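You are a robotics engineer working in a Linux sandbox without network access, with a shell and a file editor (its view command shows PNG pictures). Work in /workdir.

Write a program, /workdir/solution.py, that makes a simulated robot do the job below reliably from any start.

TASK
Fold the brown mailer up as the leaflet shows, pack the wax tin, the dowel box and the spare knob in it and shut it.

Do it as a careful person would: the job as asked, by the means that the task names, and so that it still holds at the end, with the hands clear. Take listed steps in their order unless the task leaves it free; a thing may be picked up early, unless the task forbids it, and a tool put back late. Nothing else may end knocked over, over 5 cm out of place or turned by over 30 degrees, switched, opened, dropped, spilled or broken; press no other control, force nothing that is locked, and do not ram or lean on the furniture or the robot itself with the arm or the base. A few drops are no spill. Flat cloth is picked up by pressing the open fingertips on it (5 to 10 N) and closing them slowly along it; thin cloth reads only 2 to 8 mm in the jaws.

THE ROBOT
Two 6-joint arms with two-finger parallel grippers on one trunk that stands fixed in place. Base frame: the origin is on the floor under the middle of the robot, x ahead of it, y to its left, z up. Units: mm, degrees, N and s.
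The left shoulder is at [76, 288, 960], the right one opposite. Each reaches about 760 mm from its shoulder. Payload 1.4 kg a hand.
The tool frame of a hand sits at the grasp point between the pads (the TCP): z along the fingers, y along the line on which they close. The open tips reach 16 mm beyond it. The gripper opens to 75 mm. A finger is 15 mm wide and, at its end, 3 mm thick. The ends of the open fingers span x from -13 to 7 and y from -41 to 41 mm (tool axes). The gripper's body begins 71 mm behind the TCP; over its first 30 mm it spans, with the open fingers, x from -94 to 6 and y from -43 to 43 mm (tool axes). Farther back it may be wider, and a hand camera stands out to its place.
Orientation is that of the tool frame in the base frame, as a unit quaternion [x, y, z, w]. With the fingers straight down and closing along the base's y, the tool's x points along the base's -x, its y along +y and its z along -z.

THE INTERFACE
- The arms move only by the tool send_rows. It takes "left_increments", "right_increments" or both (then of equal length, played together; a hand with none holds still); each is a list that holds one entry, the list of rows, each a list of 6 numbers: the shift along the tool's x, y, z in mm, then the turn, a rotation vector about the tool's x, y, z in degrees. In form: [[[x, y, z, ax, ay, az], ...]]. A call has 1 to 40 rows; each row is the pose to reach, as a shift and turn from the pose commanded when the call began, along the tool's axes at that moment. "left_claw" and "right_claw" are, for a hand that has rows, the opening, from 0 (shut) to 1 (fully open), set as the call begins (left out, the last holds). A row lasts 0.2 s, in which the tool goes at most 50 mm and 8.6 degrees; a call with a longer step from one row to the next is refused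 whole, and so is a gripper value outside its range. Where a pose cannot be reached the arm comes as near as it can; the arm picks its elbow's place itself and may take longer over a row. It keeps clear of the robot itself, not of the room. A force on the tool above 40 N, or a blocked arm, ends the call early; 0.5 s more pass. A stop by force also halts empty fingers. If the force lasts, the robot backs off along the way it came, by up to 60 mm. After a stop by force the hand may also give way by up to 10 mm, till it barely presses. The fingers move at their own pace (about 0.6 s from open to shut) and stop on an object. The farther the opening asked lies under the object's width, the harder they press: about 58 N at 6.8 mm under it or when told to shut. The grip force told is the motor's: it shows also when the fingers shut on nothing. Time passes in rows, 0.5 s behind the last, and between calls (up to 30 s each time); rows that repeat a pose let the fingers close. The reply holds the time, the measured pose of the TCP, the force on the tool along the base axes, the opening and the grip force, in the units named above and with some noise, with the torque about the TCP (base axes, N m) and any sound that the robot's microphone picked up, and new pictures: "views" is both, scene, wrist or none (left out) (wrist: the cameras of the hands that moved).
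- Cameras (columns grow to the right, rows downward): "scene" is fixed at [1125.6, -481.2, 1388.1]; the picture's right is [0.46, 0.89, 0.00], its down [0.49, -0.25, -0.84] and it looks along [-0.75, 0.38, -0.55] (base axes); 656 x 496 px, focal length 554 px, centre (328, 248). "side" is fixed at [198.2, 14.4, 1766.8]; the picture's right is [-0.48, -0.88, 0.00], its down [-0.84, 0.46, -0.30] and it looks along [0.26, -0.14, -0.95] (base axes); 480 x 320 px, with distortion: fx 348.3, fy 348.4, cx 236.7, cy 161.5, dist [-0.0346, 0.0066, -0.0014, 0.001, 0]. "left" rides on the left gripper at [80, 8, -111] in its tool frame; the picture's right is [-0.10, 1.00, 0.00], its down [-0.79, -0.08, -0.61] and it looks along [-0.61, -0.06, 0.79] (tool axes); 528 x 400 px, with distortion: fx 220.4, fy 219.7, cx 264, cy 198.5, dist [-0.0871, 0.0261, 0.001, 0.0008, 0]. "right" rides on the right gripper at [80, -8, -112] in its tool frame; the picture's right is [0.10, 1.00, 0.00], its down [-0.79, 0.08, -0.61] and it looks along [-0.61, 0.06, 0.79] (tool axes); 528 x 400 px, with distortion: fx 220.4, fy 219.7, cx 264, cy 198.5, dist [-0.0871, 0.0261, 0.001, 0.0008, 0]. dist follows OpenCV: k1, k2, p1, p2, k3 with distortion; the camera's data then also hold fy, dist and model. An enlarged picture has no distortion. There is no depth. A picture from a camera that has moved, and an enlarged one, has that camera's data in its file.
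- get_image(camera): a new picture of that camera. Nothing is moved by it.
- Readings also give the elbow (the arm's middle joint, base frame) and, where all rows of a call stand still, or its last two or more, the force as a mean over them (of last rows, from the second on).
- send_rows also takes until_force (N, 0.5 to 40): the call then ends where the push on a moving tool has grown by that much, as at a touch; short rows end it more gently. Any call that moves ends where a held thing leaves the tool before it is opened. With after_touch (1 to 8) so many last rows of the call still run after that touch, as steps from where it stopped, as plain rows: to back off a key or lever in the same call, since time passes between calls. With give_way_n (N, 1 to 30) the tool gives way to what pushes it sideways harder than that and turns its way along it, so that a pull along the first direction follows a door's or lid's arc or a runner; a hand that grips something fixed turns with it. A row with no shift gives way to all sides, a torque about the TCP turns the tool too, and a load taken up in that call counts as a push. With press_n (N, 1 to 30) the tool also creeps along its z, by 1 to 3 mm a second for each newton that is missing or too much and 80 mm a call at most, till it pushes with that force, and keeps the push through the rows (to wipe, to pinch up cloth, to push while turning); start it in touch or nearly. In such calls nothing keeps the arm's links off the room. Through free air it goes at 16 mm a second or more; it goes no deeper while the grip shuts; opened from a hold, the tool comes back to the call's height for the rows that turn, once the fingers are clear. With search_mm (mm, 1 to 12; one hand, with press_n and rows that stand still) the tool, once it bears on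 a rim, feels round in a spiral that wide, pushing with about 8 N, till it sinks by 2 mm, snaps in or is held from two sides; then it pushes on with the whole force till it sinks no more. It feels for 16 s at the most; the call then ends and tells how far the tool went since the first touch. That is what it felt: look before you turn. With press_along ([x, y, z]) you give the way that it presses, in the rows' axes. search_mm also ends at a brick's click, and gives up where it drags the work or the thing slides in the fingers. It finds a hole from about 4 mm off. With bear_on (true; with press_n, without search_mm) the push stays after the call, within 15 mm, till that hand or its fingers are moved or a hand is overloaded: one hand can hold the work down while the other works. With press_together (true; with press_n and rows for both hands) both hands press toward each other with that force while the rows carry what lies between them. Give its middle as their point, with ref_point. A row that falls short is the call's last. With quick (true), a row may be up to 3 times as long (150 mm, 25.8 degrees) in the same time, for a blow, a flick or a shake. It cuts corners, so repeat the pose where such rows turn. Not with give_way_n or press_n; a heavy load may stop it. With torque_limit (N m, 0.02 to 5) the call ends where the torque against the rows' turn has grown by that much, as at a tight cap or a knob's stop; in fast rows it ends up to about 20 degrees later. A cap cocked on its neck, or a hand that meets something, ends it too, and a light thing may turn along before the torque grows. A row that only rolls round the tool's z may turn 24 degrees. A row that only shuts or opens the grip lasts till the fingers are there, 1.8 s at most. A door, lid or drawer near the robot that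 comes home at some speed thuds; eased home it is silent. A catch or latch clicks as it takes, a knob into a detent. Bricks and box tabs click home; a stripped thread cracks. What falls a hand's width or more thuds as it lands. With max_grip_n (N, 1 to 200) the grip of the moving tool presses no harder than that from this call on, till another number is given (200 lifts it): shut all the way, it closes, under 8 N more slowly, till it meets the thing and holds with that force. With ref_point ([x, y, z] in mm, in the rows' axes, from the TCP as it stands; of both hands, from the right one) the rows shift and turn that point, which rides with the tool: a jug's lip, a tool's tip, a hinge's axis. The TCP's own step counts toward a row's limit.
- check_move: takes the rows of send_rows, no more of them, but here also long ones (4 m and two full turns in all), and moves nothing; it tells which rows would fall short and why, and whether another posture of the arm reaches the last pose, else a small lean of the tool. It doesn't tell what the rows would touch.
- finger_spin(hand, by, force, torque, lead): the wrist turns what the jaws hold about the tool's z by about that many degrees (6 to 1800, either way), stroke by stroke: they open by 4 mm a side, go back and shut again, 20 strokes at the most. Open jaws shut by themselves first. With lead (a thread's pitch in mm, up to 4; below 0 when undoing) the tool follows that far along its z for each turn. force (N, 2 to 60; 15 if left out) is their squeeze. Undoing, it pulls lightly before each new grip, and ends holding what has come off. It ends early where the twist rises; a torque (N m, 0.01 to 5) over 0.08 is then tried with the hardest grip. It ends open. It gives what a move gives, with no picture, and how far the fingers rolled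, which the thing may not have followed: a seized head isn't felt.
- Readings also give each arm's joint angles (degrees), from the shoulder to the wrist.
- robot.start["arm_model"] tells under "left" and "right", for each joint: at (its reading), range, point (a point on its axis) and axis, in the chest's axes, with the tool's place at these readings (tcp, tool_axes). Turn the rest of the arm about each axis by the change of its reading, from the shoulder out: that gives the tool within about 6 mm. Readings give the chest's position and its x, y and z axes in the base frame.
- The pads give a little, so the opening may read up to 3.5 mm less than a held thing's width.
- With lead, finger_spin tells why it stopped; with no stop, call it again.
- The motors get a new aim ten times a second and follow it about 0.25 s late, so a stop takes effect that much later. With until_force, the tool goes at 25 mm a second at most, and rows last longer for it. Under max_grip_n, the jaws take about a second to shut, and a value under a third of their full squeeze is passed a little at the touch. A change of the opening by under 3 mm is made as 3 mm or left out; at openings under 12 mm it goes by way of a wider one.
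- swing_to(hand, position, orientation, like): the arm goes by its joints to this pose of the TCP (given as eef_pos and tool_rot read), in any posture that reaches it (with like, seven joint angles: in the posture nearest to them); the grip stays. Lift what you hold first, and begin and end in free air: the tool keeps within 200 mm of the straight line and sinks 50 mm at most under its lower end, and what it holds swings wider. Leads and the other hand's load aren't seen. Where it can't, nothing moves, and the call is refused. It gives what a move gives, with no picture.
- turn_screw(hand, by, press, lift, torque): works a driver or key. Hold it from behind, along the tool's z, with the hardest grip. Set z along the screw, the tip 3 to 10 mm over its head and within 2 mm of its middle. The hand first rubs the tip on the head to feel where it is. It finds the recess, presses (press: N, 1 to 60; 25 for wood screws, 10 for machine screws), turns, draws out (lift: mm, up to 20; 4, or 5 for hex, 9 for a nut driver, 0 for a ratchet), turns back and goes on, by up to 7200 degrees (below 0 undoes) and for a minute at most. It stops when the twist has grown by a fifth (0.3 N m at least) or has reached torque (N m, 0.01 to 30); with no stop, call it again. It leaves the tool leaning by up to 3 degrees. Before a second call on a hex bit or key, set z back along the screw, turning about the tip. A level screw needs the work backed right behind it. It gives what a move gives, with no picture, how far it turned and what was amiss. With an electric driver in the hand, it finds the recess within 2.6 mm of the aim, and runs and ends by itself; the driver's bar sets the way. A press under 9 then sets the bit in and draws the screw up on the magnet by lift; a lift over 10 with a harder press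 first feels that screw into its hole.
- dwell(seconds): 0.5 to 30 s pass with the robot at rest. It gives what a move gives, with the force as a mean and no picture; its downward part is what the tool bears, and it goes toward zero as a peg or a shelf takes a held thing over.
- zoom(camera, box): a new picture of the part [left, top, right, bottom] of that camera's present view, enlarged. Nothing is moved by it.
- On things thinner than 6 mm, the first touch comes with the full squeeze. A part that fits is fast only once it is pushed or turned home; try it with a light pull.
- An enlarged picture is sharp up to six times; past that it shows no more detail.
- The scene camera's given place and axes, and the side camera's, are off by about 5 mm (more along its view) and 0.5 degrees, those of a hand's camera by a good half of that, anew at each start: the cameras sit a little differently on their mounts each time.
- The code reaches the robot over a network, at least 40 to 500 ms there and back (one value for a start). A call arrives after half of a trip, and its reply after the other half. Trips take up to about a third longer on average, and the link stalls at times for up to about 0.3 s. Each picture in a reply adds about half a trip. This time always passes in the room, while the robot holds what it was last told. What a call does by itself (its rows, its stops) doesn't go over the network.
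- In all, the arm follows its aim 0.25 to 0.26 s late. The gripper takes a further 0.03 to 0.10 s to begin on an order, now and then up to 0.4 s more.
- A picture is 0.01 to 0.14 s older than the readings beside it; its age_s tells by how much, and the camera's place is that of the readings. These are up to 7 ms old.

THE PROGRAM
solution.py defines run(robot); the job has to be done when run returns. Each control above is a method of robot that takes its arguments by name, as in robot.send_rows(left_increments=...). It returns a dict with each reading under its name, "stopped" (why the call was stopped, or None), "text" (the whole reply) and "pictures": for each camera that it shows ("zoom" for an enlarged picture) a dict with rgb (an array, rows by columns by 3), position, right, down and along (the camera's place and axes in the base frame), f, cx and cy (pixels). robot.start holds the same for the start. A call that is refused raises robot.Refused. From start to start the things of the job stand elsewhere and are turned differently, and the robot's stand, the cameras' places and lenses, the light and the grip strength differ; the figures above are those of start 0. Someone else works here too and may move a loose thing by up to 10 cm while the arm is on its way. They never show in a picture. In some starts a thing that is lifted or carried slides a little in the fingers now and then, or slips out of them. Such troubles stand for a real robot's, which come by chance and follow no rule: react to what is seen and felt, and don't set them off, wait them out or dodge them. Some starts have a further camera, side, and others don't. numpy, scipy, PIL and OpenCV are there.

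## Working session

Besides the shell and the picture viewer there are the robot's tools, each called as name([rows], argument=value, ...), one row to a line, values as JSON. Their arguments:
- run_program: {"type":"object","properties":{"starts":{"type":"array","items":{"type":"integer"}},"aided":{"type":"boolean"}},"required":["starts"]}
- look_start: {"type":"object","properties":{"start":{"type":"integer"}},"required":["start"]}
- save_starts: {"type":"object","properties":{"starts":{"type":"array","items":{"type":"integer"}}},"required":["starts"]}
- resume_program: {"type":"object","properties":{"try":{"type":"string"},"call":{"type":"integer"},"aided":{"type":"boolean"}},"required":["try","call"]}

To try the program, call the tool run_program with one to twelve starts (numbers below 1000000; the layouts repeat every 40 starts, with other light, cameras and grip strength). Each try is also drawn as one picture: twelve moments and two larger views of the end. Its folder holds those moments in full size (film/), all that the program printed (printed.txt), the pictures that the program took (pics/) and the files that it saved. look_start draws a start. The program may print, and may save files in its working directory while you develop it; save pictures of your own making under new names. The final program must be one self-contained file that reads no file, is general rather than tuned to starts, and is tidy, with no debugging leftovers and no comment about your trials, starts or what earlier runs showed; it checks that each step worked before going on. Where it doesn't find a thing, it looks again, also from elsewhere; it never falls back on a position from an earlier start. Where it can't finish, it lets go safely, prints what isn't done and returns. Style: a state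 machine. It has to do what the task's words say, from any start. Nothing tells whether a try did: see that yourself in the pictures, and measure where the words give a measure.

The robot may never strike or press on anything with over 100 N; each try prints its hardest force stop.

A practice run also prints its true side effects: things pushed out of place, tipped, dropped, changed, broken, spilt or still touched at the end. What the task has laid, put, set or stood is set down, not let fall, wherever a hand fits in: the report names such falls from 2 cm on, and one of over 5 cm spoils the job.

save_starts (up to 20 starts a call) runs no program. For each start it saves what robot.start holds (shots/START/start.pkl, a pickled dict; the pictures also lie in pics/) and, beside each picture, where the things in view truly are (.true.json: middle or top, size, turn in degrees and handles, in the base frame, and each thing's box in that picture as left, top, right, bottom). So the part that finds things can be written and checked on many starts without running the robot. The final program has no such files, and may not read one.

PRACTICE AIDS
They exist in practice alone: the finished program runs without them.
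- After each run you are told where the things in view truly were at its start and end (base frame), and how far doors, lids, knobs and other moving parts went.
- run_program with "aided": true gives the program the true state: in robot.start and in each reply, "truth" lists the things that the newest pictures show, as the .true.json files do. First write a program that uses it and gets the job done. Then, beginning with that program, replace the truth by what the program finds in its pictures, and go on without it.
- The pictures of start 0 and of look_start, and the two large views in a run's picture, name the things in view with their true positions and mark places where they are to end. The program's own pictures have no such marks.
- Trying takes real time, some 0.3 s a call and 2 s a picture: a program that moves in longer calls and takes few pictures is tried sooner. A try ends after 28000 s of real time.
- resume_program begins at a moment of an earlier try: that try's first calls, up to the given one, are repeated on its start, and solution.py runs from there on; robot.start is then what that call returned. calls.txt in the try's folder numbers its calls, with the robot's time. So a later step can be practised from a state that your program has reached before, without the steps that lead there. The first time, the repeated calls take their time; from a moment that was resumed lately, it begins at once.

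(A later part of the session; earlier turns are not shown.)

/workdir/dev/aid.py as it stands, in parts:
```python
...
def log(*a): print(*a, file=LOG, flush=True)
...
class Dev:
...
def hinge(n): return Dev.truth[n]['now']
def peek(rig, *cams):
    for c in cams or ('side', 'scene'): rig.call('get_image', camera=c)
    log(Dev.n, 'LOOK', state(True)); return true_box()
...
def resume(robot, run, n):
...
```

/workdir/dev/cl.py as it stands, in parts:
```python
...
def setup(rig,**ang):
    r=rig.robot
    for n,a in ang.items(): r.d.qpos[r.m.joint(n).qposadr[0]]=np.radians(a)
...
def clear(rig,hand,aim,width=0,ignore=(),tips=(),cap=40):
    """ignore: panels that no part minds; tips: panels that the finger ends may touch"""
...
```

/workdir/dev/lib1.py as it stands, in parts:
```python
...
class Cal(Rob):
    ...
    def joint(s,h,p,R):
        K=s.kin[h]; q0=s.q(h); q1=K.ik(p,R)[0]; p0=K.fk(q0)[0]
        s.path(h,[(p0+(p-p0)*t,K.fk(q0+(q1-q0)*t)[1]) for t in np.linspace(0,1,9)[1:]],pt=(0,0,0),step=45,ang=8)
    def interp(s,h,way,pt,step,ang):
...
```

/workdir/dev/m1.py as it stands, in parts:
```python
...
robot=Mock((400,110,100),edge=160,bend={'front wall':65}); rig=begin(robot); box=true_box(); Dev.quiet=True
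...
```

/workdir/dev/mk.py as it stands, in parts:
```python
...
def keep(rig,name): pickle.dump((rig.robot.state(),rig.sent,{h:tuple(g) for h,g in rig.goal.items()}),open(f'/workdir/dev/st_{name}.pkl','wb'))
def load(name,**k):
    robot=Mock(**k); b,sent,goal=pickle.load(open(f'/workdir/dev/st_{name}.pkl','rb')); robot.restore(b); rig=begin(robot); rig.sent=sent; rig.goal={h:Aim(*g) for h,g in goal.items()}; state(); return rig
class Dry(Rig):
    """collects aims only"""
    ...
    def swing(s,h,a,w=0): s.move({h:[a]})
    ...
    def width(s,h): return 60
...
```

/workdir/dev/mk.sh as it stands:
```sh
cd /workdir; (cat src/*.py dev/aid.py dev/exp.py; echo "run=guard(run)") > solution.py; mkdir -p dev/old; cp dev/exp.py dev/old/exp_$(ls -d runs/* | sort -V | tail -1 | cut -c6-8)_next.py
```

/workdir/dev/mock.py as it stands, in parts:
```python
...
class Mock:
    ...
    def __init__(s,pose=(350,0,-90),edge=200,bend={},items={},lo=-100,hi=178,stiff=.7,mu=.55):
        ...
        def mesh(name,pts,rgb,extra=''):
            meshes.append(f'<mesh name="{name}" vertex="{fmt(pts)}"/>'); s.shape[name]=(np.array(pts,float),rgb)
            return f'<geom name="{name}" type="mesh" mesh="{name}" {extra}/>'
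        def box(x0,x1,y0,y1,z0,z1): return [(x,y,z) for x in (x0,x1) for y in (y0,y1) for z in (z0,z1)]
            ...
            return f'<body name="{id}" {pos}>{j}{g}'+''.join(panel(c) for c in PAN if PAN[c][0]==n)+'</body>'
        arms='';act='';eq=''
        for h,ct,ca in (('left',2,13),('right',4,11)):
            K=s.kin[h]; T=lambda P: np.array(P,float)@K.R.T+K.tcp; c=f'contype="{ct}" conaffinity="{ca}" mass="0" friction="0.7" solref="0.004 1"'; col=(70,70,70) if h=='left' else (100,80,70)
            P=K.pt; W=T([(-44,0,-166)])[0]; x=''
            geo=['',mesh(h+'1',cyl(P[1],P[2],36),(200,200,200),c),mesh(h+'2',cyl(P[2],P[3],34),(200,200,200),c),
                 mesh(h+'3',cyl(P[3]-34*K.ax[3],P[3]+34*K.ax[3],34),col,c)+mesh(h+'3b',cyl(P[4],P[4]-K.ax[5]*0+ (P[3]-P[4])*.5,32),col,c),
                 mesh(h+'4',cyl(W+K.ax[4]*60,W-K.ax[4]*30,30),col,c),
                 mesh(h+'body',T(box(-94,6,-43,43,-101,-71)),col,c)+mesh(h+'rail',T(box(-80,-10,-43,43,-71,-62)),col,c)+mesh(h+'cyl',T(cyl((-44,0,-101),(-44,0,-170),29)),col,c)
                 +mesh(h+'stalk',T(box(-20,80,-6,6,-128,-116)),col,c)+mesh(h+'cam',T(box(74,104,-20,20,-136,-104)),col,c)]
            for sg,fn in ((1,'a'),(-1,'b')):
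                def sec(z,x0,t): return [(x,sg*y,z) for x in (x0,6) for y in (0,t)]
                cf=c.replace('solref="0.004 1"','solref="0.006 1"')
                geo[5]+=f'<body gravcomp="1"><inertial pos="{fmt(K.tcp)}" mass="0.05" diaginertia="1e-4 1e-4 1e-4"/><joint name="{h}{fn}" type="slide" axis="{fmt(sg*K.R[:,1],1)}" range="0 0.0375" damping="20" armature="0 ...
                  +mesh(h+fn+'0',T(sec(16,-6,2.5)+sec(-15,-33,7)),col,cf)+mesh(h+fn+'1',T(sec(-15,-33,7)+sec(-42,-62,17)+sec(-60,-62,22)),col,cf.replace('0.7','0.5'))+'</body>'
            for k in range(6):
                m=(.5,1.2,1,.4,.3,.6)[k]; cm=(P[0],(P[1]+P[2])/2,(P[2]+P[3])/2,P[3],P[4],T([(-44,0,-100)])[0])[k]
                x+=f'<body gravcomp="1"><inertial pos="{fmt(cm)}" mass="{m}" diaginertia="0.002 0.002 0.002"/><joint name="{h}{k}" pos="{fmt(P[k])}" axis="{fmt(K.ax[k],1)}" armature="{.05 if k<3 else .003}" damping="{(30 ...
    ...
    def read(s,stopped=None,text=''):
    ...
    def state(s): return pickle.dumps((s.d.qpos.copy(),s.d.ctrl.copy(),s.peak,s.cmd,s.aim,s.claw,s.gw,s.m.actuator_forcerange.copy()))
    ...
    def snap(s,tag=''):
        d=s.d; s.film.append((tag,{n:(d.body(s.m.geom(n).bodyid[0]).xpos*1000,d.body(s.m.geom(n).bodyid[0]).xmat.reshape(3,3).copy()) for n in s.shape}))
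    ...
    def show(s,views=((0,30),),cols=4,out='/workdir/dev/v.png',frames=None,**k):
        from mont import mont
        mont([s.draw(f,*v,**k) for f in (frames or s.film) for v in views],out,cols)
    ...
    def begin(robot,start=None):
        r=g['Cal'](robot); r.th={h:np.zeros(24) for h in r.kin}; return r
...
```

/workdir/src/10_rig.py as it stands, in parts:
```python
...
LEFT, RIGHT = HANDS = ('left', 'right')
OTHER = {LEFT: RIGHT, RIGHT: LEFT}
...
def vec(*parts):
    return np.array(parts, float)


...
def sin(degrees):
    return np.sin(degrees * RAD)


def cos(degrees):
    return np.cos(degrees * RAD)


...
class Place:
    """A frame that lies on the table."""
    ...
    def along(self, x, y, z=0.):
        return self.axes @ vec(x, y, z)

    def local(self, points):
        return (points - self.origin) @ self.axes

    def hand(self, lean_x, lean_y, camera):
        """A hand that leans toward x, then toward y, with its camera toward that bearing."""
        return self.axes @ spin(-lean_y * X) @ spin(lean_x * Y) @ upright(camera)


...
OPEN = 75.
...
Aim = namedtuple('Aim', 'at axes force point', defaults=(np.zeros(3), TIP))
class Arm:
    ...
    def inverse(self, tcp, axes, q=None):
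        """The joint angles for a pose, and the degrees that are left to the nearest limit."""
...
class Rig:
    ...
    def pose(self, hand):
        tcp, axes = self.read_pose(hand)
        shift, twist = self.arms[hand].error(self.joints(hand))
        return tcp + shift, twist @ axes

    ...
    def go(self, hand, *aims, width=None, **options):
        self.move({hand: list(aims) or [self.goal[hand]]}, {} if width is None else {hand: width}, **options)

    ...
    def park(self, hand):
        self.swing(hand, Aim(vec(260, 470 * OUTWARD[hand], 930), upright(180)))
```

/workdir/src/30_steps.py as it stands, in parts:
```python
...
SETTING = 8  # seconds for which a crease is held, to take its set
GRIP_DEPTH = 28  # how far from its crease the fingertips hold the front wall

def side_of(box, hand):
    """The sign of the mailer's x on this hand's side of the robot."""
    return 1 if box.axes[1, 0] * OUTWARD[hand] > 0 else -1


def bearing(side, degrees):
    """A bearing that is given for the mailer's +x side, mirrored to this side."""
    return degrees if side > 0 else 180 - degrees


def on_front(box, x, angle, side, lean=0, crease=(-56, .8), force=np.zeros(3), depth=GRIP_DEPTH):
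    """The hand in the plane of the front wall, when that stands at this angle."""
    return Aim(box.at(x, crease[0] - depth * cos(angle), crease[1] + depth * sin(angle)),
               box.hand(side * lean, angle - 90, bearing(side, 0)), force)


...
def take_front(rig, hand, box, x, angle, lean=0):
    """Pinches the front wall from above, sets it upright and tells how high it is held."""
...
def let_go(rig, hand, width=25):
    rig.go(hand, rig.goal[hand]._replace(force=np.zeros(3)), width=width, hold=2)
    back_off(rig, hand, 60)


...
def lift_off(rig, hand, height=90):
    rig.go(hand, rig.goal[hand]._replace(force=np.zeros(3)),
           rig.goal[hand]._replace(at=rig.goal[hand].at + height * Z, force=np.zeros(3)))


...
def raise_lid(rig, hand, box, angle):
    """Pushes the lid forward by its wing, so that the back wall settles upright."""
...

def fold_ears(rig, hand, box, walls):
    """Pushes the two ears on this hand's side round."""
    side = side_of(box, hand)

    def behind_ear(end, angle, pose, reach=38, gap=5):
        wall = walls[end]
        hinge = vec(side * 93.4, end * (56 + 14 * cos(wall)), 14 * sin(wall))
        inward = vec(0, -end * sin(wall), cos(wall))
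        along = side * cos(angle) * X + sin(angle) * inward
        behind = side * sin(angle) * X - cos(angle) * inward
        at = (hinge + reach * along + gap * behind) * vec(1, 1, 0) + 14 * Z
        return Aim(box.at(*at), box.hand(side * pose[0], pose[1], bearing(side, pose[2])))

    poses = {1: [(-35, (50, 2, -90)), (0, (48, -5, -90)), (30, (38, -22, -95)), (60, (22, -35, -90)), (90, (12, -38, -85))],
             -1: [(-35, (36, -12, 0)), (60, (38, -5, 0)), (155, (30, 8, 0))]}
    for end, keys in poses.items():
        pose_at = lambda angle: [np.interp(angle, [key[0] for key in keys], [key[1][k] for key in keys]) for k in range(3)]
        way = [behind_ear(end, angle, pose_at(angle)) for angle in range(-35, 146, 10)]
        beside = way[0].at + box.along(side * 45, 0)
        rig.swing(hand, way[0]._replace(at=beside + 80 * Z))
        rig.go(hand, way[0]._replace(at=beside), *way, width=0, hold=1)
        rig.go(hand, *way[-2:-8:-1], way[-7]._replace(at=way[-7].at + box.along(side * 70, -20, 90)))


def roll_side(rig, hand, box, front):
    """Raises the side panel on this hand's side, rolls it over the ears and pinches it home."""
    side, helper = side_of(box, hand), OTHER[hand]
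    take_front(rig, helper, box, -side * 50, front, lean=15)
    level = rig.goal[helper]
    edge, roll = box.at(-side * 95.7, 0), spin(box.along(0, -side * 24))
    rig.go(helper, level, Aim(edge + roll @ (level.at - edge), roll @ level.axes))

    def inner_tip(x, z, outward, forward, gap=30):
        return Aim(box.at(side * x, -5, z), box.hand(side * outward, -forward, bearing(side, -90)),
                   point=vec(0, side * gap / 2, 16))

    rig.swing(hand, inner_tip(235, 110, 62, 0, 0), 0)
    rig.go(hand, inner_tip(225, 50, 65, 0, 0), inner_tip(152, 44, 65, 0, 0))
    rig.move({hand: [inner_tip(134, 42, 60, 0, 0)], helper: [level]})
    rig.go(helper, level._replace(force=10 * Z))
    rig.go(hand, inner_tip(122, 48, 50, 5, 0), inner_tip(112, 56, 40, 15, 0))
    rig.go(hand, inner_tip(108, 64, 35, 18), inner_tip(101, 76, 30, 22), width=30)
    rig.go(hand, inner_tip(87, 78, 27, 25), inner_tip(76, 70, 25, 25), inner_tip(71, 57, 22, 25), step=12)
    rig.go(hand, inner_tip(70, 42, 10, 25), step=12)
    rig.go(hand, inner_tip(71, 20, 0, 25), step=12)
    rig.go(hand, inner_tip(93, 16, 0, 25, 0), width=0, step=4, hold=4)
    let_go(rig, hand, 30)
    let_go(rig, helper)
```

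View /workdir/dev/v.png

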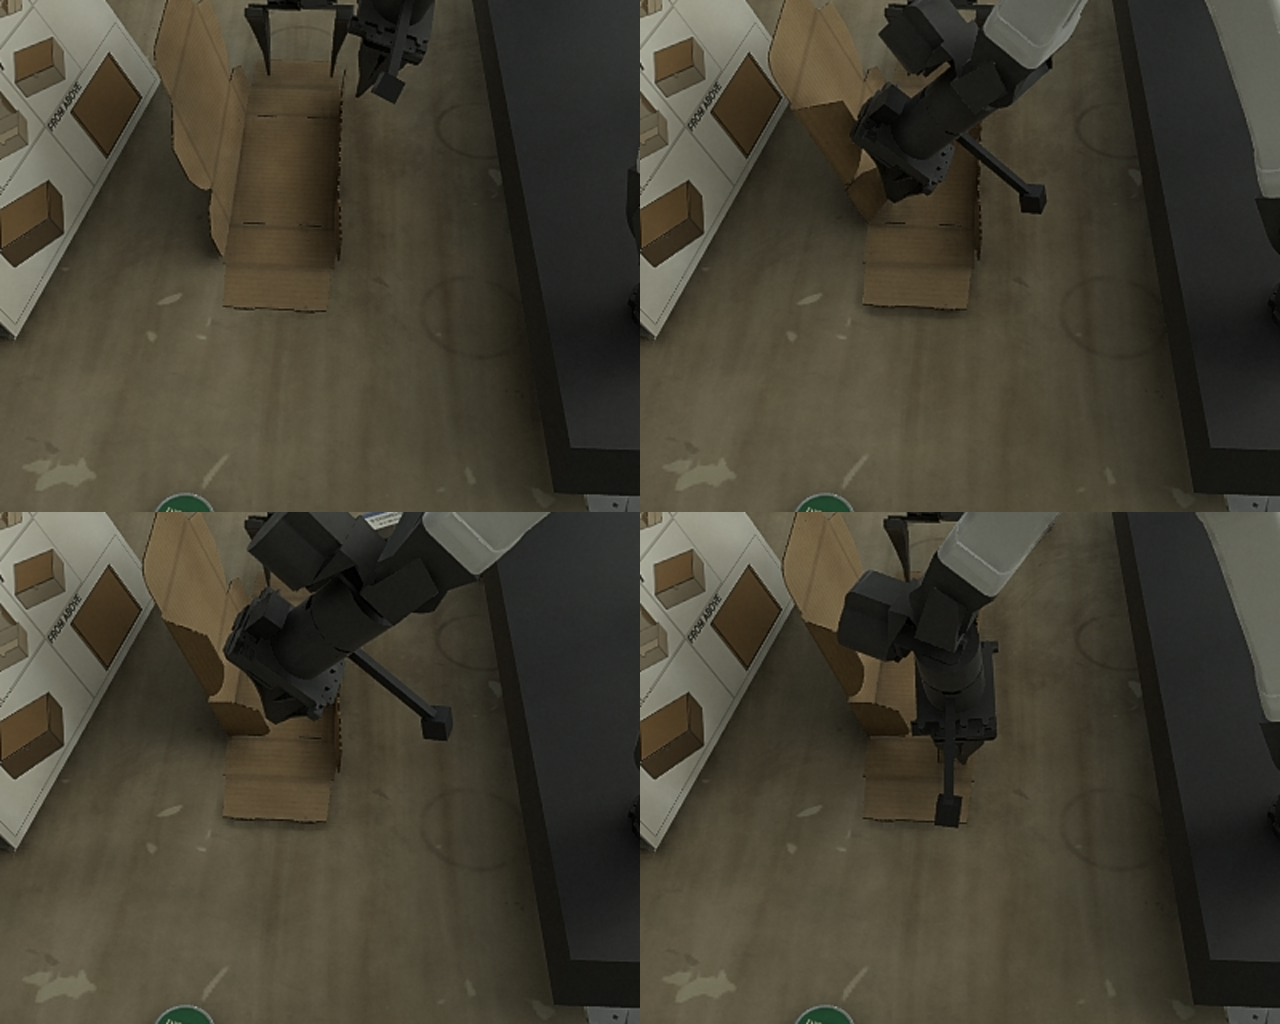

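```bash
cd /workdir; cat > dev/ov.py <<'E'
"""overlay the mock's hand hulls on a picture: python3 ov.py run call_no picfile hand"""
from mk import *
import json
from scipy.spatial import ConvexHull
def states(run):
    out={}
    with open(f'/workdir/runs/{run}/state.pkl','rb') as f:
        while True:
            try: k,b=pickle.load(f)
            except EOFError: return out
            out[k]=pickle.loads(b)
def overlay(run,n,pic,hands=HANDS,k=3,crop=None):
    st=states(run)[n]; rd=st[2]; robot=Mock(); rig=begin(robot); rig.reading=rd
    for h in HANDS: rig.arms[h].errors=st[4][h]
    J=json.load(open(f'/workdir/runs/{run}/pics/{pic}.json')); im=cv2.imread(f'/workdir/runs/{run}/pics/{pic}.png')
    im=cv2.resize((255*(im/255)**.55).astype(np.uint8),None,fx=k,fy=k,interpolation=cv2.INTER_CUBIC); allp=[]
    for h in hands:
        tcp,ax=rig.pose(h); K=robot.kin[h]
        for nme,(pts,_) in robot.shape.items():
            if nme.startswith(h) and nme[len(h):] in('body','rail','cyl','stalk','cam','a0','a1','b0','b1','a2','b2'):
                T=(pts-K.tcp)@K.R
                if nme[-2] in 'ab' and nme[-1].isdigit(): T=T+Y*rig.width(h)/2*(1 if nme[-2]=='a' else -1)
                d=T@ax.T+tcp-vec(*J['position']); z=d@vec(*J['along']); uv=np.c_[J['f']*(d@vec(*J['right']))/z+J['cx'],J['f']*(d@vec(*J['down']))/z+J['cy']]*k
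                cv2.polylines(im,[cv2.convexHull(uv.astype(np.int32))],True,(0,255,0),1); allp.append(uv)
    a=np.vstack(allp); x0,y0=np.maximum(a.min(0)-60,0).astype(int); x1,y1=(a.max(0)+60).astype(int)
    return im[y0:y1,x0:x1]
if __name__=='__main__':
    from mont import mont
    ims=[overlay('041_start9',n,p,('left',),4) for n,p in ((213,'243_scene'),(218,'248_scene'),(205,'235_scene'))]
    H=max(i.shape[0] for i in ims); cv2.imwrite('v.png',np.hstack([cv2.copyMakeBorder(i,0,H-i.shape[0],0,0,0) for i in ims]))
E
cd dev; cat ../runs/041_start9/pics/243_scene.json | head -c 600; python3 ov.py
```

```text
{"position": [352.8, 828.1, 1465.0], "right": [-0.9989, -0.0465, 0.0], "down": [-0.0332, 0.7131, -0.7003], "along": [0.0326, -0.6995, -0.7139], "f": 613.8, "cx": 328.0, "cy": 248.0, "age_s": 0.034}
```

View /workdir/dev/v.png

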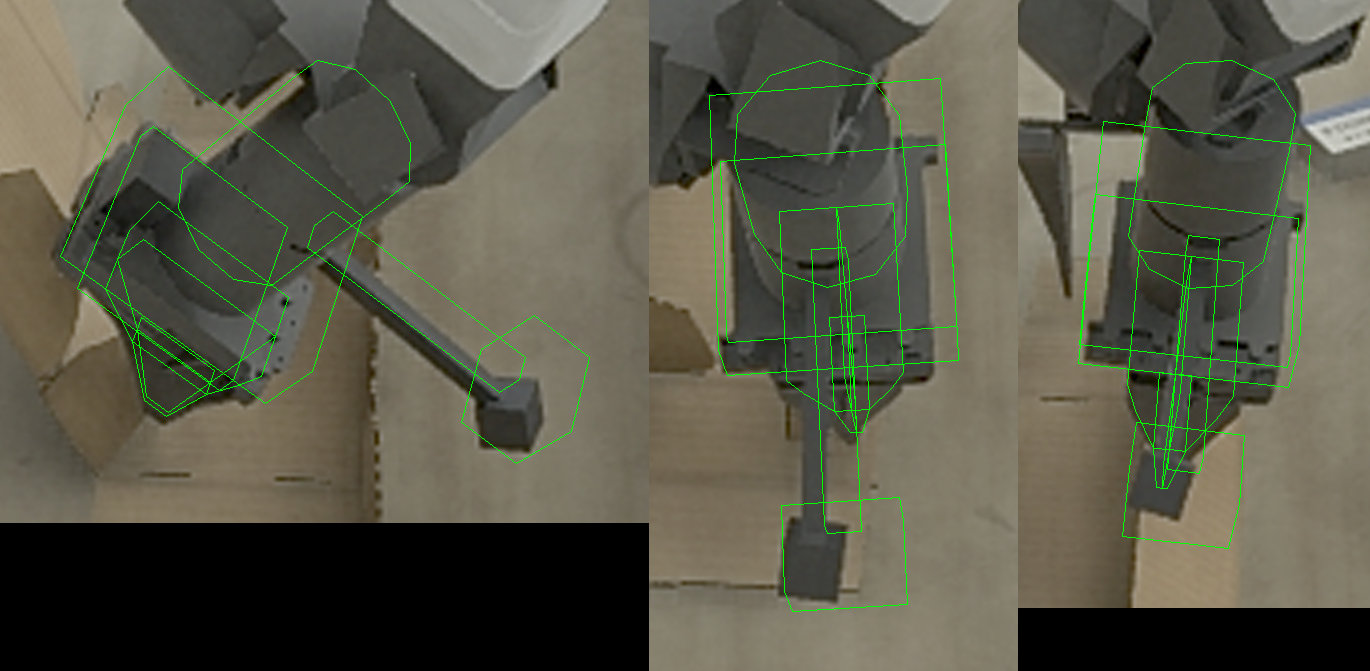

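```bash
cd /workdir/dev; python3 - <<'E'
s=open('mock.py').read()
s=s.replace("mesh(h+'body',T(box(-94,6,-43,43,-101,-71)),col,c)+mesh(h+'rail',T(box(-80,-10,-43,43,-71,-62)),col,c)","mesh(h+'body',T(box(-95,7,-44,44,-95,-60)),col,c)+mesh(h+'rail',T(box(-94,6,-40,40,-60,-54)+box(-66,6,-20,20,-54,-42)),col,c)")
s=s.replace("T(box(74,104,-20,20,-136,-104))","T(box(72,104,-20 if h=='right' else -8,8 if h=='right' else 20,-136,-102))")
open('mock.py','w').write(s)
E
cat > t9.py <<'E'
from cl import *
rig=load('walls',edge=160); box=peek(rig); lift_off(rig,RIGHT); rig.park(RIGHT); box=peek(rig)
setup(rig,back_wall=72,lid=0)
d=Dry(); d.shift=lambda *a,**k:0; fold_ears(d,LEFT,box,{-1:88,1:72})
for a in d.aims[LEFT][:24]: print(box.local(a.at).round(), '%.0f %s m%.0f'%clear(rig,LEFT,a,ignore=('left_back_ear',),tips=('left_outer_wall','left_wall_top','left_inner_wall','base')))
E
python3 t9.py
```

```text
2 LOOK 398,3,740,-92 fw=85 bw=75 lid=-3 rfe=-8 rwt=-2 riw=2 lfe=-8
3 <module>.lift_off r w75 e[0 0 0] F[ 0  0 -1] 398,3,740,-92
6 LOOK 398,3,740,-92 fw=85 bw=75 lid=-3 rfe=-8 rwt=-2 riw=2 lfe=-8
[-167.   85.   94.] 33 b0|left_lid_wing m23
[-167.   85.   14.] 25 rail|table m34
[-122.   85.   14.] 19 rail|left_lid_wing m38
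[-126.   80.   14.] 23 rail|left_lid_wing m39
[-129.   74.   14.] 25 body|left_lid_wing m39
[-131.   68.   14.] 25 body|left_lid_wing m40
[-132.   62.   14.] 23 rail|left_lid_wing m42
[-131.   56.   14.] 18 rail|left_lid_wing m46
[-130.   49.   14.] 14 rail|left_lid_wing m50
[-127.   43.   14.] 7 rail|left_lid_wing m56
[-124.   38.   14.] 9 rail|left_lid_wing m52
[-119.   33.   14.] 19 rail|left_lid_wing m46
[-114.   30.   14.] 26 rail|left_lid_wing m43
[-108.   27.   14.] 29 rail|left_lid_wing m43
[-102.   25.   14.] 31 b0|back_wall m43
[-95.  24.  14.] 0 body|left_front_ear m44
[-88.  24.  14.] 30 a0|back_wall m45
[-82.  26.  14.] 28 a0|back_wall m46
[-76.  28.  14.] 0 b1|back_wall m48
[-70.  31.  14.] 23 a0|back_wall m49
[-65.  36.  14.] 0 b1|back_wall m51
[-70.  31.  14.] 23 a0|back_wall m49
[-76.  28.  14.] 0 b1|back_wall m48
[-82.  26.  14.] 28 a0|back_wall m46
```

```bash
cd /workdir/dev; cat > cl.py <<'E'
"""clearance search in the mock: best hand orientation for a tip position (sampled points against the hand's planes)"""
from mk import *
import mujoco, itertools
from scipy.spatial import ConvexHull
def setup(rig,**ang):
    r=rig.robot
    for n,a in ang.items(): r.d.qpos[r.m.joint(n).qposadr[0]]=np.radians(a)
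    mujoco.mj_kinematics(r.m,r.d)
def put(rig,hand,aim,width,q=None):
    r=rig.robot; q,mg=rig.arms[hand].inverse(aim.at-aim.axes@aim.point,aim.axes,q)
    r.d.qpos[r.jq[hand]]=q-r.kin[hand].at
    for f in 'ab': r.d.qpos[r.m.joint(hand+f).qposadr[0]]=width/2000
    mujoco.mj_kinematics(r.m,r.d); return mg
_S={}
def sampled(r,n):
    if n not in _S:
        p=r.shape[n][0]; h=ConvexHull(p); out=[]; gap=25 if n=='beam' else 7 if '_' in n or n in('base','lid') else 12
        for t in h.simplices:
            a,b,c=p[t]; k=int(max(np.linalg.norm(a-b),np.linalg.norm(a-c),np.linalg.norm(b-c))/gap)+1
            out+=[a+(b-a)*i/k+(c-a)*j/k for i in range(k+1) for j in range(k+1-i)]
        out=np.array(out); _,i=np.unique((out/(gap*.7)).round(),axis=0,return_index=True)
        _S[n]=np.vstack([out[i],p]),np.unique(h.equations.round(5),axis=0)
    return _S[n]
def frame(r,n): b=r.d.body(r.m.geom(n).bodyid[0]); return b.xpos*1000,b.xmat.reshape(3,3)
def world(rig,hand,ignore=()):
    """the points of everything but this arm"""
    r=rig.robot; P=[];N=[]
    for n in r.shape:
        if n.startswith(hand) and '_' not in n or n in ignore or n[-1]=='1' and n[-2] not in 'ab': continue
        p,R=frame(r,n); x=sampled(r,n)[0]@R.T+p; P.append(x); N+=[n]*len(x)
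    return np.vstack(P),np.array(N)
def join(*ws): return np.vstack([w[0] for w in ws]),np.concatenate([w[1] for w in ws])
def clear(rig,hand,aim,W,width=0,tips=(),cap=40):
    """tips: panels that the fingers may touch"""
    r=rig.robot; mg=put(rig,hand,aim,width)
    if mg<0: return -99,'reach',mg
    P,N=W; best=(cap,''); ok=~np.isin(N,tips)
    for a in r.shape:
        if not a.startswith(hand) or '_' in a or a==hand+'1': continue
        p,R=frame(r,a); pts=r.shape[a][0]@R.T+p; E=sampled(r,a)[1]; fin=a[-2:] in('a0','b0','a1','b1')
        if a[-2:] not in('a0','b0'): best=min(best,(pts[:,2].min()-740,a[len(hand):]+'|table'))
        near=((P>pts.min(0)-cap)&(P<pts.max(0)+cap)).all(1)
        if fin: near&=ok
        if near.any():
            g=(((P[near]-p)@R)@E[:,:3].T+E[:,3]).max(1); best=min(best,(g.min(),a[len(hand):]+'|'+N[near][g.argmin()]))
    return *best,mg
def aim_of(box,hand,at,p): side=side_of(box,hand); return Aim(box.at(side*at[0],*at[1:]),box.hand(side*p[0],p[1],bearing(side,p[2])))
def search(rig,hand,box,at,W,lx,ly,cam,top=3,**k):
    out=[]
    for p in itertools.product(lx,ly,cam):
        g,who,mg=clear(rig,hand,aim_of(box,hand,at,p),W,**k)
        out.append((min(g,2*mg),p,g,who,mg))
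    out.sort(key=lambda o:-o[0]); return ' ; '.join('%s %.0f %s m%.0f'%o[1:] for o in out[:top])
def still(pose=(385,0,-90),**ang):
    robot=Mock(pose,edge=160); rig=begin(robot); setup(rig,**ang); return rig,Place(*pose)
E
cat > t9.py <<'E'
from cl import *
rig,box=still(front_wall=80); put(rig,RIGHT,on_front(box,50,80,1,15),2)
for a in (-25,-10,5,20,35,50,65,90,120,145):
    Ws=[]
    for w in (68,86): setup(rig,left_back_ear=a,back_wall=w); Ws.append(world(rig,LEFT))
    W=join(*Ws); z=14; w=76
    at=vec(93.4,56+z*cos(w),0)+42*(cos(a)*X-sin(a)*Y)+6*(sin(a)*X+cos(a)*Y)+z*Z
    print(a,at.round(),search(rig,LEFT,box,at,W,range(10,70,10),range(-50,11,10),range(-150,31,15),top=4,tips=('left_back_ear','left_outer_wall','left_wall_top','left_inner_wall','base')))
E
time python3 t9.py
```

```text
-25 [129.  83.  14.] (50, 0, -90) 20 body|left_lid_wing m38 ; (50, -10, -105) 20 body|left_inner_wall m39 ; (50, -20, -90) 19 body|left_lid_wing m40 ; (50, 10, -75) 19 body|left_lid_wing m37
-10 [134.  73.  14.] (50, -10, -105) 24 body|left_inner_wall m39 ; (50, 0, -90) 23 body|left_lid_wing m38 ; (50, -10, -90) 23 body|left_lid_wing m39 ; (50, 10, -75) 21 body|left_lid_wing m37
5 [136.  62.  14.] (50, -10, -105) 25 rail|table m38 ; (50, 0, -90) 25 body|left_lid_wing m38 ; (50, -10, -90) 23 body|left_lid_wing m39 ; (40, -30, -135) 23 body|left_inner_wall m50
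20 [135.  51.  14.] (50, -10, -105) 24 body|left_inner_wall m39 ; (50, 0, -90) 24 body|left_lid_wing m38 ; (50, -10, -90) 23 body|left_lid_wing m39 ; (20, -40, -150) 23 a0|back_wall m34
35 [131.  40.  14.] (20, -40, -150) 25 body|left_wall_top m31 ; (20, -40, -135) 24 body|left_lid_wing m33 ; (10, -40, -150) 24 a0|back_wall m32 ; (30, -30, -135) 24 body|left_lid_wing m43
50 [125.  31.  14.] (30, -30, -150) 27 body|left_lid_wing m39 ; (30, -30, -135) 25 body|left_lid_wing m40 ; (20, -40, -150) 24 body|left_outer_wall m30 ; (20, -40, -135) 24 body|left_lid_wing m31
65 [117.  24.  14.] (30, -30, -150) 26 body|left_front_ear m37 ; (20, -40, -135) 25 body|left_lid_wing m30 ; (30, -30, -135) 23 body|left_lid_wing m39 ; (50, -10, 30) 23 body|left_inner_wall m16
90 [99. 17. 14.] (40, -20, 0) 20 body|left_front_ear m38 ; (30, -20, 0) 20 body|left_front_ear m42 ; (50, -10, 30) 20 body|left_lid_wing m21 ; (20, -20, 0) 19 body|front_wall m47
120 [78. 20. 14.] (40, -20, 0) 18 body|left_lid_wing m41 ; (40, -20, -15) 16 body|left_lid_wing m43 ; (40, -20, 15) 15 body|left_front_ear m38 ; (30, -20, 0) 15 body|rightrail m45
145 [62. 30. 14.] (40, -30, 0) 16 body|left_lid_wing m37 ; (40, -30, -15) 14 body|rightrail m39 ; (40, -20, 30) 11 body|front_wall m28 ; (20, -50, -120) 9 body|left_front_ear m32
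real	0m38.256s
user	0m38.407s
sys	0m0.036s
```

```bash
cd /workdir; python3 - <<'E'
p='src/30_steps.py'; s=open(p).read()
a=s.index("def fold_ears("); b=s.index("def roll_side(")
s=s[:a]+'''def fold_ear(rig, hand, box, end, wall):
    """Hooks a finger behind the ear at this end (+1 is the back) and pushes it well round."""
    side = side_of(box, hand)

    def behind(angle, reach=40, gap=4, height=22):
        crease = 56 + height * cos(wall) / sin(wall)
        at = box.at(side * (93.4 + reach * cos(angle) + gap * sin(angle)),
                    end * (crease - reach * sin(angle) + gap * cos(angle)), height)
        forward = np.interp(angle, (20, 70, 145), (0, 18, 25)) if end > 0 else 0
        return Aim(at, box.hand(side * np.interp(angle, (20, 90), (50, 43)), -forward, bearing(side, 0)))

    hook = behind(0)._replace(at=behind(0).at + box.along(-side * 3, end * (14 - OPEN / 2)))
    beside = hook._replace(at=hook.at + box.along(side * 40, 0, 5))
    rig.swing(hand, beside._replace(at=beside.at + box.along(side * 10, -end * 10, 45)), OPEN)
    rig.go(hand, beside, hook)
    rig.go(hand, behind(35), width=0, hold=3)
    rig.go(hand, *[behind(angle) for angle in range(45, 146, 10)], hold=2)
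    rig.go(hand, *[behind(angle) for angle in (125, 105, 85, 65)],
           behind(65)._replace(at=behind(65).at + box.along(side * 60, -end * 10, 30)))


'''+s[b:]
s=s.replace('''def roll_side(rig, hand, box, front):
    """Raises the side panel on this hand's side, rolls it over the ears and pinches it home."""
    side, helper = side_of(box, hand), OTHER[hand]
    take_front(rig, helper, box, -side * 50, front, lean=15)
    level = rig.goal[helper]
''','''def hold_front(rig, hand, box, angle):
    """Takes the front wall near this hand's end of it, out of the other hand's way."""
    return take_front(rig, hand, box, side_of(box, hand) * HOLD_X, angle, HOLD_LEAN)


def holding(box, hand, depth, angle):
    side = side_of(box, hand)
    return on_front(box, side * HOLD_X, angle, side, HOLD_LEAN, depth=depth)


def roll_side(rig, hand, box, depth):
    """Raises the side panel on this hand's side, rolls it over the ears and pinches it home."""
    side, helper = side_of(box, hand), OTHER[hand]
    level = holding(box, helper, depth, 90)
''')
s=s.replace("GRIP_DEPTH = 28","HOLD_X, HOLD_LEAN = 56, 20  # where the helping hand holds the front wall, and how it leans\nGRIP_DEPTH = 28")
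s=s.replace("    let_go(rig, hand, 30)\n    let_go(rig, helper)\n","    let_go(rig, hand, 30)\n")
open(p,'w').write(s)
E
cat > dev/m2.py <<'E'
from mk import *
rig=load('walls',edge=160); robot=rig.robot; Dev.quiet=True
try:
    lift_off(rig,RIGHT); rig.park(LEFT)
    for h in HANDS:
        o=OTHER[h]; box=peek(rig); depth=hold_front(rig,o,box,hinge('front wall')); rig.go(o,holding(box,o,depth,80)); Dev.quiet=h==RIGHT
        fold_ear(rig,h,box,1,hinge('back wall')); fold_ear(rig,h,box,-1,80); Dev.quiet=True
        if h==LEFT: let_go(rig,o,40); rig.park(o)
    peek(rig); raise_lid(rig,RIGHT,box,hinge('back wall')); peek(rig); keep(rig,'ears'); log(robot.d.time,depth)
    roll_side(rig,RIGHT,box,depth); peek(rig)
finally: robot.snap(); robot.show(((-70,20),),4,frames=robot.film[-13:],scale=.8,W=380,H=290)
E
cd dev; time python3 m2.py 2>&1 | cut -c1-200
```

```text
4 LOOK 398,3,740,-92 fw=85 bw=75 lid=-3 rfe=-8 rwt=-2 riw=2 lfe=-8
11 fold_ear.go l w75 e[0 0 0] F[1 1 0] 398,3,740,-92 fw=80
   text  touch left_lid_wing|leftbody
12 fold_ear.go l w1 e[8 2 0] F[1 1 0] 395,2,741,-91 bw=97 lid=-20 llw=-19
   text  touch left_lid_wing|leftbody left_lid_wing|leftrail
13 fold_ear.go l w1 e[18 27 -5] F[ 3 10  2] 394,-27,741,-97 bw=118 lid=-29 rwt=-0 lbe=7 llw=-12 low=-3 lwt=2
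   text  touch left_lid_wing|leftbody left_lid_wing|leftrail
14 fold_ear.go l w1 e[  3 -12   8] F[ 2 -7 -2] 389,41,760,-81 fw=83 bw=106 lid=-23 rwt=3 lbe=-8 llw=-18 low=-0
16 fold_ear.go l w75 e[0 0 0] F[1 1 1] 398,0,742,-91 fw=78 bw=76 lid=-3 lbe=6 llw=-7
17 fold_ear.go l w3 e[ 1  1 -1] F[-4  2 -1] 403,-7,742,-98 fw=82 lfe=-0
18 fold_ear.go l w4 e[  6  37 -11] F[-3 20 20] 409,-42,740,-105 lfe=-19
19 fold_ear.go l w4 e[ -3 -10   4] F[-6 -7 -4] 422,30,760,-100 fw=78 bw=72 row=3 lfe=-1
24 LOOK 416,34,759,-104 fw=79 bw=73 lid=-3 rfe=-7 row=2 rwt=2 riw=2 lfe=-13 lbe=6 llw=-7 lwt=2
   text  touch right_lid_wing|rightbody right_lid_wing|rightrail
   text  touch lid|rightrail right_lid_wing|rightbody right_lid_wing|rightrail
   text  touch right_lid_wing|rightrail
   text force
Traceback (most recent call last):
  File "/workdir/dev/m2.py", line 7, in <module>
    fold_ear(rig,h,box,1,hinge('back wall')); fold_ear(rig,h,box,-1,80); Dev.quiet=True
                                              ~~~~~~~~^^^^^^^^^^^^^^^^^
  File "all", line 533, in fold_ear
  File "all", line 282, in go
  File "all", line 255, in move
  File "all", line 604, in play
  File "all", line 279, in play
mk.Trouble: a move was stopped (force)
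real	0m12.566s
user	0m12.580s
sys	0m0.094s
```

View /workdir/dev/v.png

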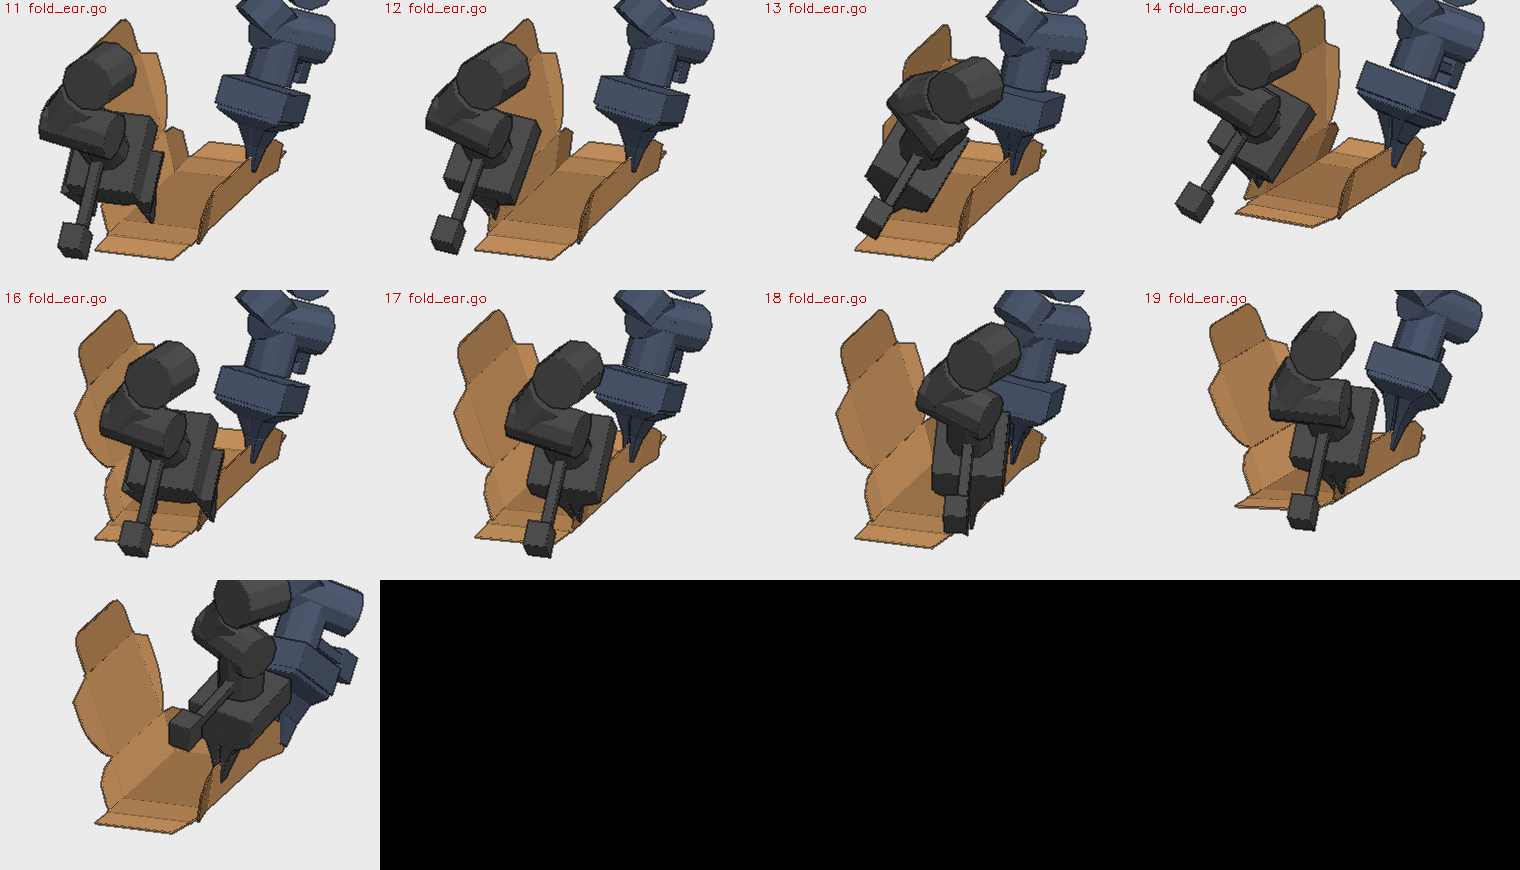

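```bash
cd /workdir; python3 - <<'E'
p='src/30_steps.py'; s=open(p).read()
a=s.index("def fold_ear("); b=s.index("def hold_front(")
s=s[:a]+'''def fold_ear(rig, hand, box, end, wall):
    """Hooks a finger behind the ear at this end (+1 is the back) and pushes it well round.

    At the back the jaws stand open, which keeps the hand's body in front of the lid's wing.
    """
    side = side_of(box, hand)
    width, forward = (60, 10) if end > 0 else (0, 0)

    def behind(angle, reach=39, gap=3, height=23):
        crease = 56 + height * cos(wall) / sin(wall)
        at = box.at(side * (93.4 + reach * cos(angle) + gap * sin(angle)),
                    end * (crease - reach * sin(angle) + gap * cos(angle)), height)
        axes = box.hand(side * np.interp(angle, (20, 90), (48, 43)), -forward, bearing(side, 0))
        return Aim(at, axes, point=vec(0, -side * width / 2, 16))

    hook = behind(0, 37, 15)
    beside = hook._replace(at=hook.at + box.along(side * 40, 0, 5))
    rig.swing(hand, beside._replace(at=beside.at + box.along(side * 10, -end * 10, 45)), width)
    rig.go(hand, beside, hook, *[behind(angle) for angle in range(10, 146, 15)], hold=2)
    rig.go(hand, *[behind(angle) for angle in (125, 105, 85, 65)],
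           behind(65)._replace(at=behind(65).at + box.along(side * 60, 0, 30)))


'''+s[b:]
open(p,'w').write(s)
E
cd dev; time python3 m2.py 2>&1 | cut -c1-200
```

```text
4 LOOK 398,3,740,-92 fw=85 bw=75 lid=-3 rfe=-8 rwt=-2 riw=2 lfe=-8
11 fold_ear.go l w60 e[-2  3 -2] F[-1  2  1] 400,0,740,-93 fw=80 bw=82 lbe=138
12 fold_ear.go l w60 e[ 0  0 -1] F[ 0 -1 -1] 399,1,740,-92 lbe=75
14 fold_ear.go l w-0 e[ 2  4 -2] F[ 1  2 -1] 398,0,740,-92 bw=79 lfe=140
15 fold_ear.go l w0 e[ 0  0 -1] F[ 0 -1 -1] 398,0,740,-92 lfe=76
20 LOOK 398,0,740,-92 fw=80 bw=79 lid=-2 rfe=-7 rwt=-2 riw=2 lfe=76 lbe=74
33 LOOK 398,2,740,-92 fw=80 bw=81 lid=-2 rfe=76 rbe=75 lfe=75 lbe=74
38 LOOK 396,1,740,-92 fw=80 bw=86 lid=9 rfe=76 rbe=75 rlw=6 lfe=75 lbe=74
68.94999999996517 29.23814861389037
53 LOOK 396,5,740,-92 fw=90 bw=79 lid=4 rfe=88 rbe=79 rlw=5 row=51 rwt=41 riw=66 lfe=76 lbe=74 low=3
real	0m11.887s
user	0m12.038s
sys	0m0.052s
```

View /workdir/dev/v.png

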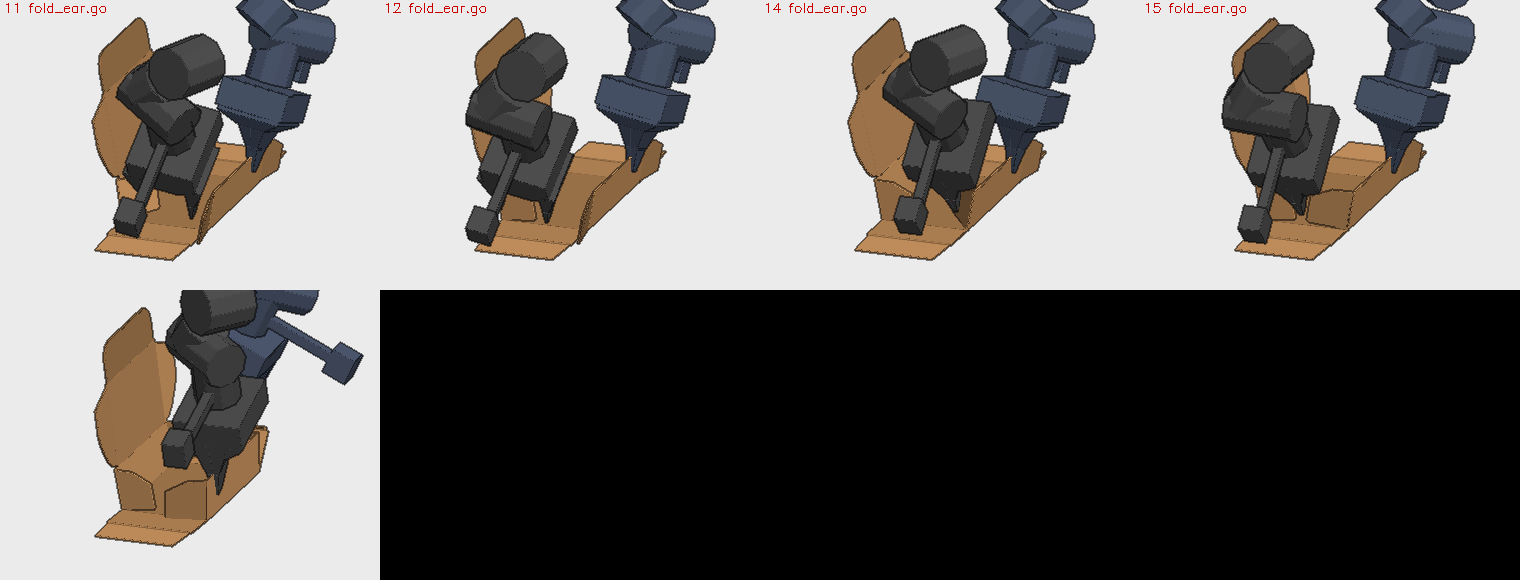

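```bash
cd /workdir; cat > dev/exp.py <<'E'
def run(robot):
    rig=resume(robot,'041_start9',210); Dev.side=False; Dev.quiet=False
    lift_off(rig,RIGHT); rig.park(LEFT)
    for h in HANDS:
        o=OTHER[h]; box=peek(rig); Dev.quiet=True; depth=hold_front(rig,o,box,hinge('front wall')); rig.go(o,holding(box,o,depth,80)); Dev.quiet=False; Dev.side='scene'
        fold_ear(rig,h,box,1,hinge('back wall')); fold_ear(rig,h,box,-1,80); Dev.quiet=True; Dev.side=False
        if h==LEFT: let_go(rig,o,40); rig.park(o)
    rig.park(RIGHT); peek(rig); log(rig.reading['clock'],depth); Dev.extra['depth']=depth
    Dev.quiet=False; Dev.side='side'
    roll_side(rig,RIGHT,box,depth); rig.park(RIGHT); peek(rig)
E
sh dev/mk.sh
```

```text
(no output)
```

resume_program(try="041_start9", call=210, aided=true)

```text
start 9: the program ran to its end; ended at 394 s after 67 calls; force stops 0; side effects: care box front is still touched; care box right roll is still touched; care box right inner is still touched; picture: runs/042_start9/film.png
truly, at the start (base frame, mm): brown mailer middle [321.0, 111.0, 741.0], turned -61.0 degrees; wax tin middle [451.0, 451.0, 750.0], turned 166.0 degrees; brown mailer inside top [325.0, 113.0, 742.0], turned -61.0 degrees; dowel box middle [268.0, -310.0, 750.0], turned -151.0 degrees; spare knob middle [451.0, -114.0, 751.0], turned 59.0 degrees; brown mailer left back ear middle [336.0, 254.0, 741.0], turned to 0.0 degrees (shut 90.0, open 0.0); brown mailer back wall middle [394.0, 151.0, 741.0], turned to -0.0 degrees (shut 90.0, open 0.0); brown mailer left outer wall middle [263.0, 219.0, 741.0], turned to -0.0 degrees (shut 90.0, open 0.0); brown mailer left wall top middle [249.0, 245.0, 741.0], turned to 0.0 degrees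 (shut 90.0, open 0.0); brown mailer left lid wing middle [416.0, 285.0, 741.0], turned to 0.0 degrees (shut 90.0, open 0.0); brown mailer right front ear middle [306.0, -31.0, 741.0], turned to -0.0 degrees (shut 90.0, open 0.0); brown mailer left inner wall middle [235.0, 270.0, 741.0], turned to 0.0 degrees (shut 90.0, open 0.0); brown mailer lid middle [466.0, 190.0, 741.0], turned to -0.0 degrees (shut 90.0, open 0.0); brown mailer right inner wall middle [408.0, -48.0, 741.0], turned to 0.0 degrees (shut 90.0, open 0.0); brown mailer left front ear middle [193.0, 176.0, 741.0], turned to -0.0 degrees (shut 90.0, open 0.0); brown mailer right wall top middle [394.0, -23.0, 741.0], turned to 0.0 degrees (shut 90.0, open 0.0)
truly, at the end (base frame, mm): brown mailer middle [391.0, -1.0, 741.0], turned -93.0 degrees; wax tin middle [451.0, 451.0, 750.0], turned 166.0 degrees; brown mailer inside top [395.0, -1.0, 742.0], turned -93.0 degrees; dowel box middle [268.0, -310.0, 750.0], turned -151.0 degrees; brown mailer right wall top middle [385.0, -104.0, 797.0], turned to 28.2 degrees (shut 90.0, open 0.0); brown mailer right inner wall middle [386.0, -77.0, 796.0], turned to 77.7 degrees (shut 90.0, open 0.0); brown mailer right front ear middle [353.0, -93.0, 767.0], turned to 88.9 degrees (shut 90.0, open 0.0); brown mailer left front ear middle [364.0, 100.0, 767.0], turned to 77.2 degrees (shut 90.0, open 0.0); brown mailer right outer wall middle [385.0, -101.0, 768.0], turned to 81.5 degrees (shut 90.0, open 0.0); brown mailer front wall middle [334.0, 2.0, 768.0], turned to 89.1 degrees (shut 90.0, open 0.0); brown mailer right back ear middle [423.0, -98.0, 771.0], turned to 87.2 degrees (shut 90.0, open 0.0); brown mailer left outer wall middle [398.0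, 122.0, 744.0], turned to 6.7 degrees (shut 90.0, open 0.0); brown mailer left back ear middle [435.0, 96.0, 771.0], turned to 75.5 degrees (shut 90.0, open 0.0); brown mailer left wall top middle [400.0, 151.0, 748.0], turned to 0.0 degrees (shut 90.0, open 0.0); brown mailer right lid wing middle [465.0, -113.0, 849.0], turned to -0.1 degrees (shut 90.0, open 0.0); brown mailer back wall middle [453.0, -5.0, 767.0], turned to 77.2 degrees (shut 90.0, open 0.0)
truly, parts that move: brown mailer left back ear turns from 90 (shut) to 0 (open) degrees: 0 at the start, -0.9 to 146 on the way, 75.5 at the end; brown mailer back wall turns from 90 (shut) to 0 (open) degrees: -0 at the start, -0 to 143.6 on the way, 77.2 at the end; brown mailer left outer wall turns from 90 (shut) to 0 (open) degrees: -0 at the start, -0.7 to 23.4 on the way, 6.7 at the end; brown mailer left wall top turns from 90 (shut) to 0 (open) degrees: 0 at the start, 0 to 0 on the way, 0 at the end; brown mailer left lid wing turns from 90 (shut) to 0 (open) degrees: 0 at the start, 0 to 0.8 on the way, 0.1 at the end; brown mailer right front ear turns from 90 (shut) to 0 (open) degrees: -0 at the start, -18 to 147.3 on the way, 88.9 at the end; brown mailer left inner wall turns from 90 (shut) to 0 (open) degrees: 0 at the start, 0 to 0.1 on the way, 0.1 at the end; brown mailer lid turns from 90 (shut) to 0 (open) degrees: -0 at the start, -0.3 to 11.9 on the way, -0.2 at the end
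```

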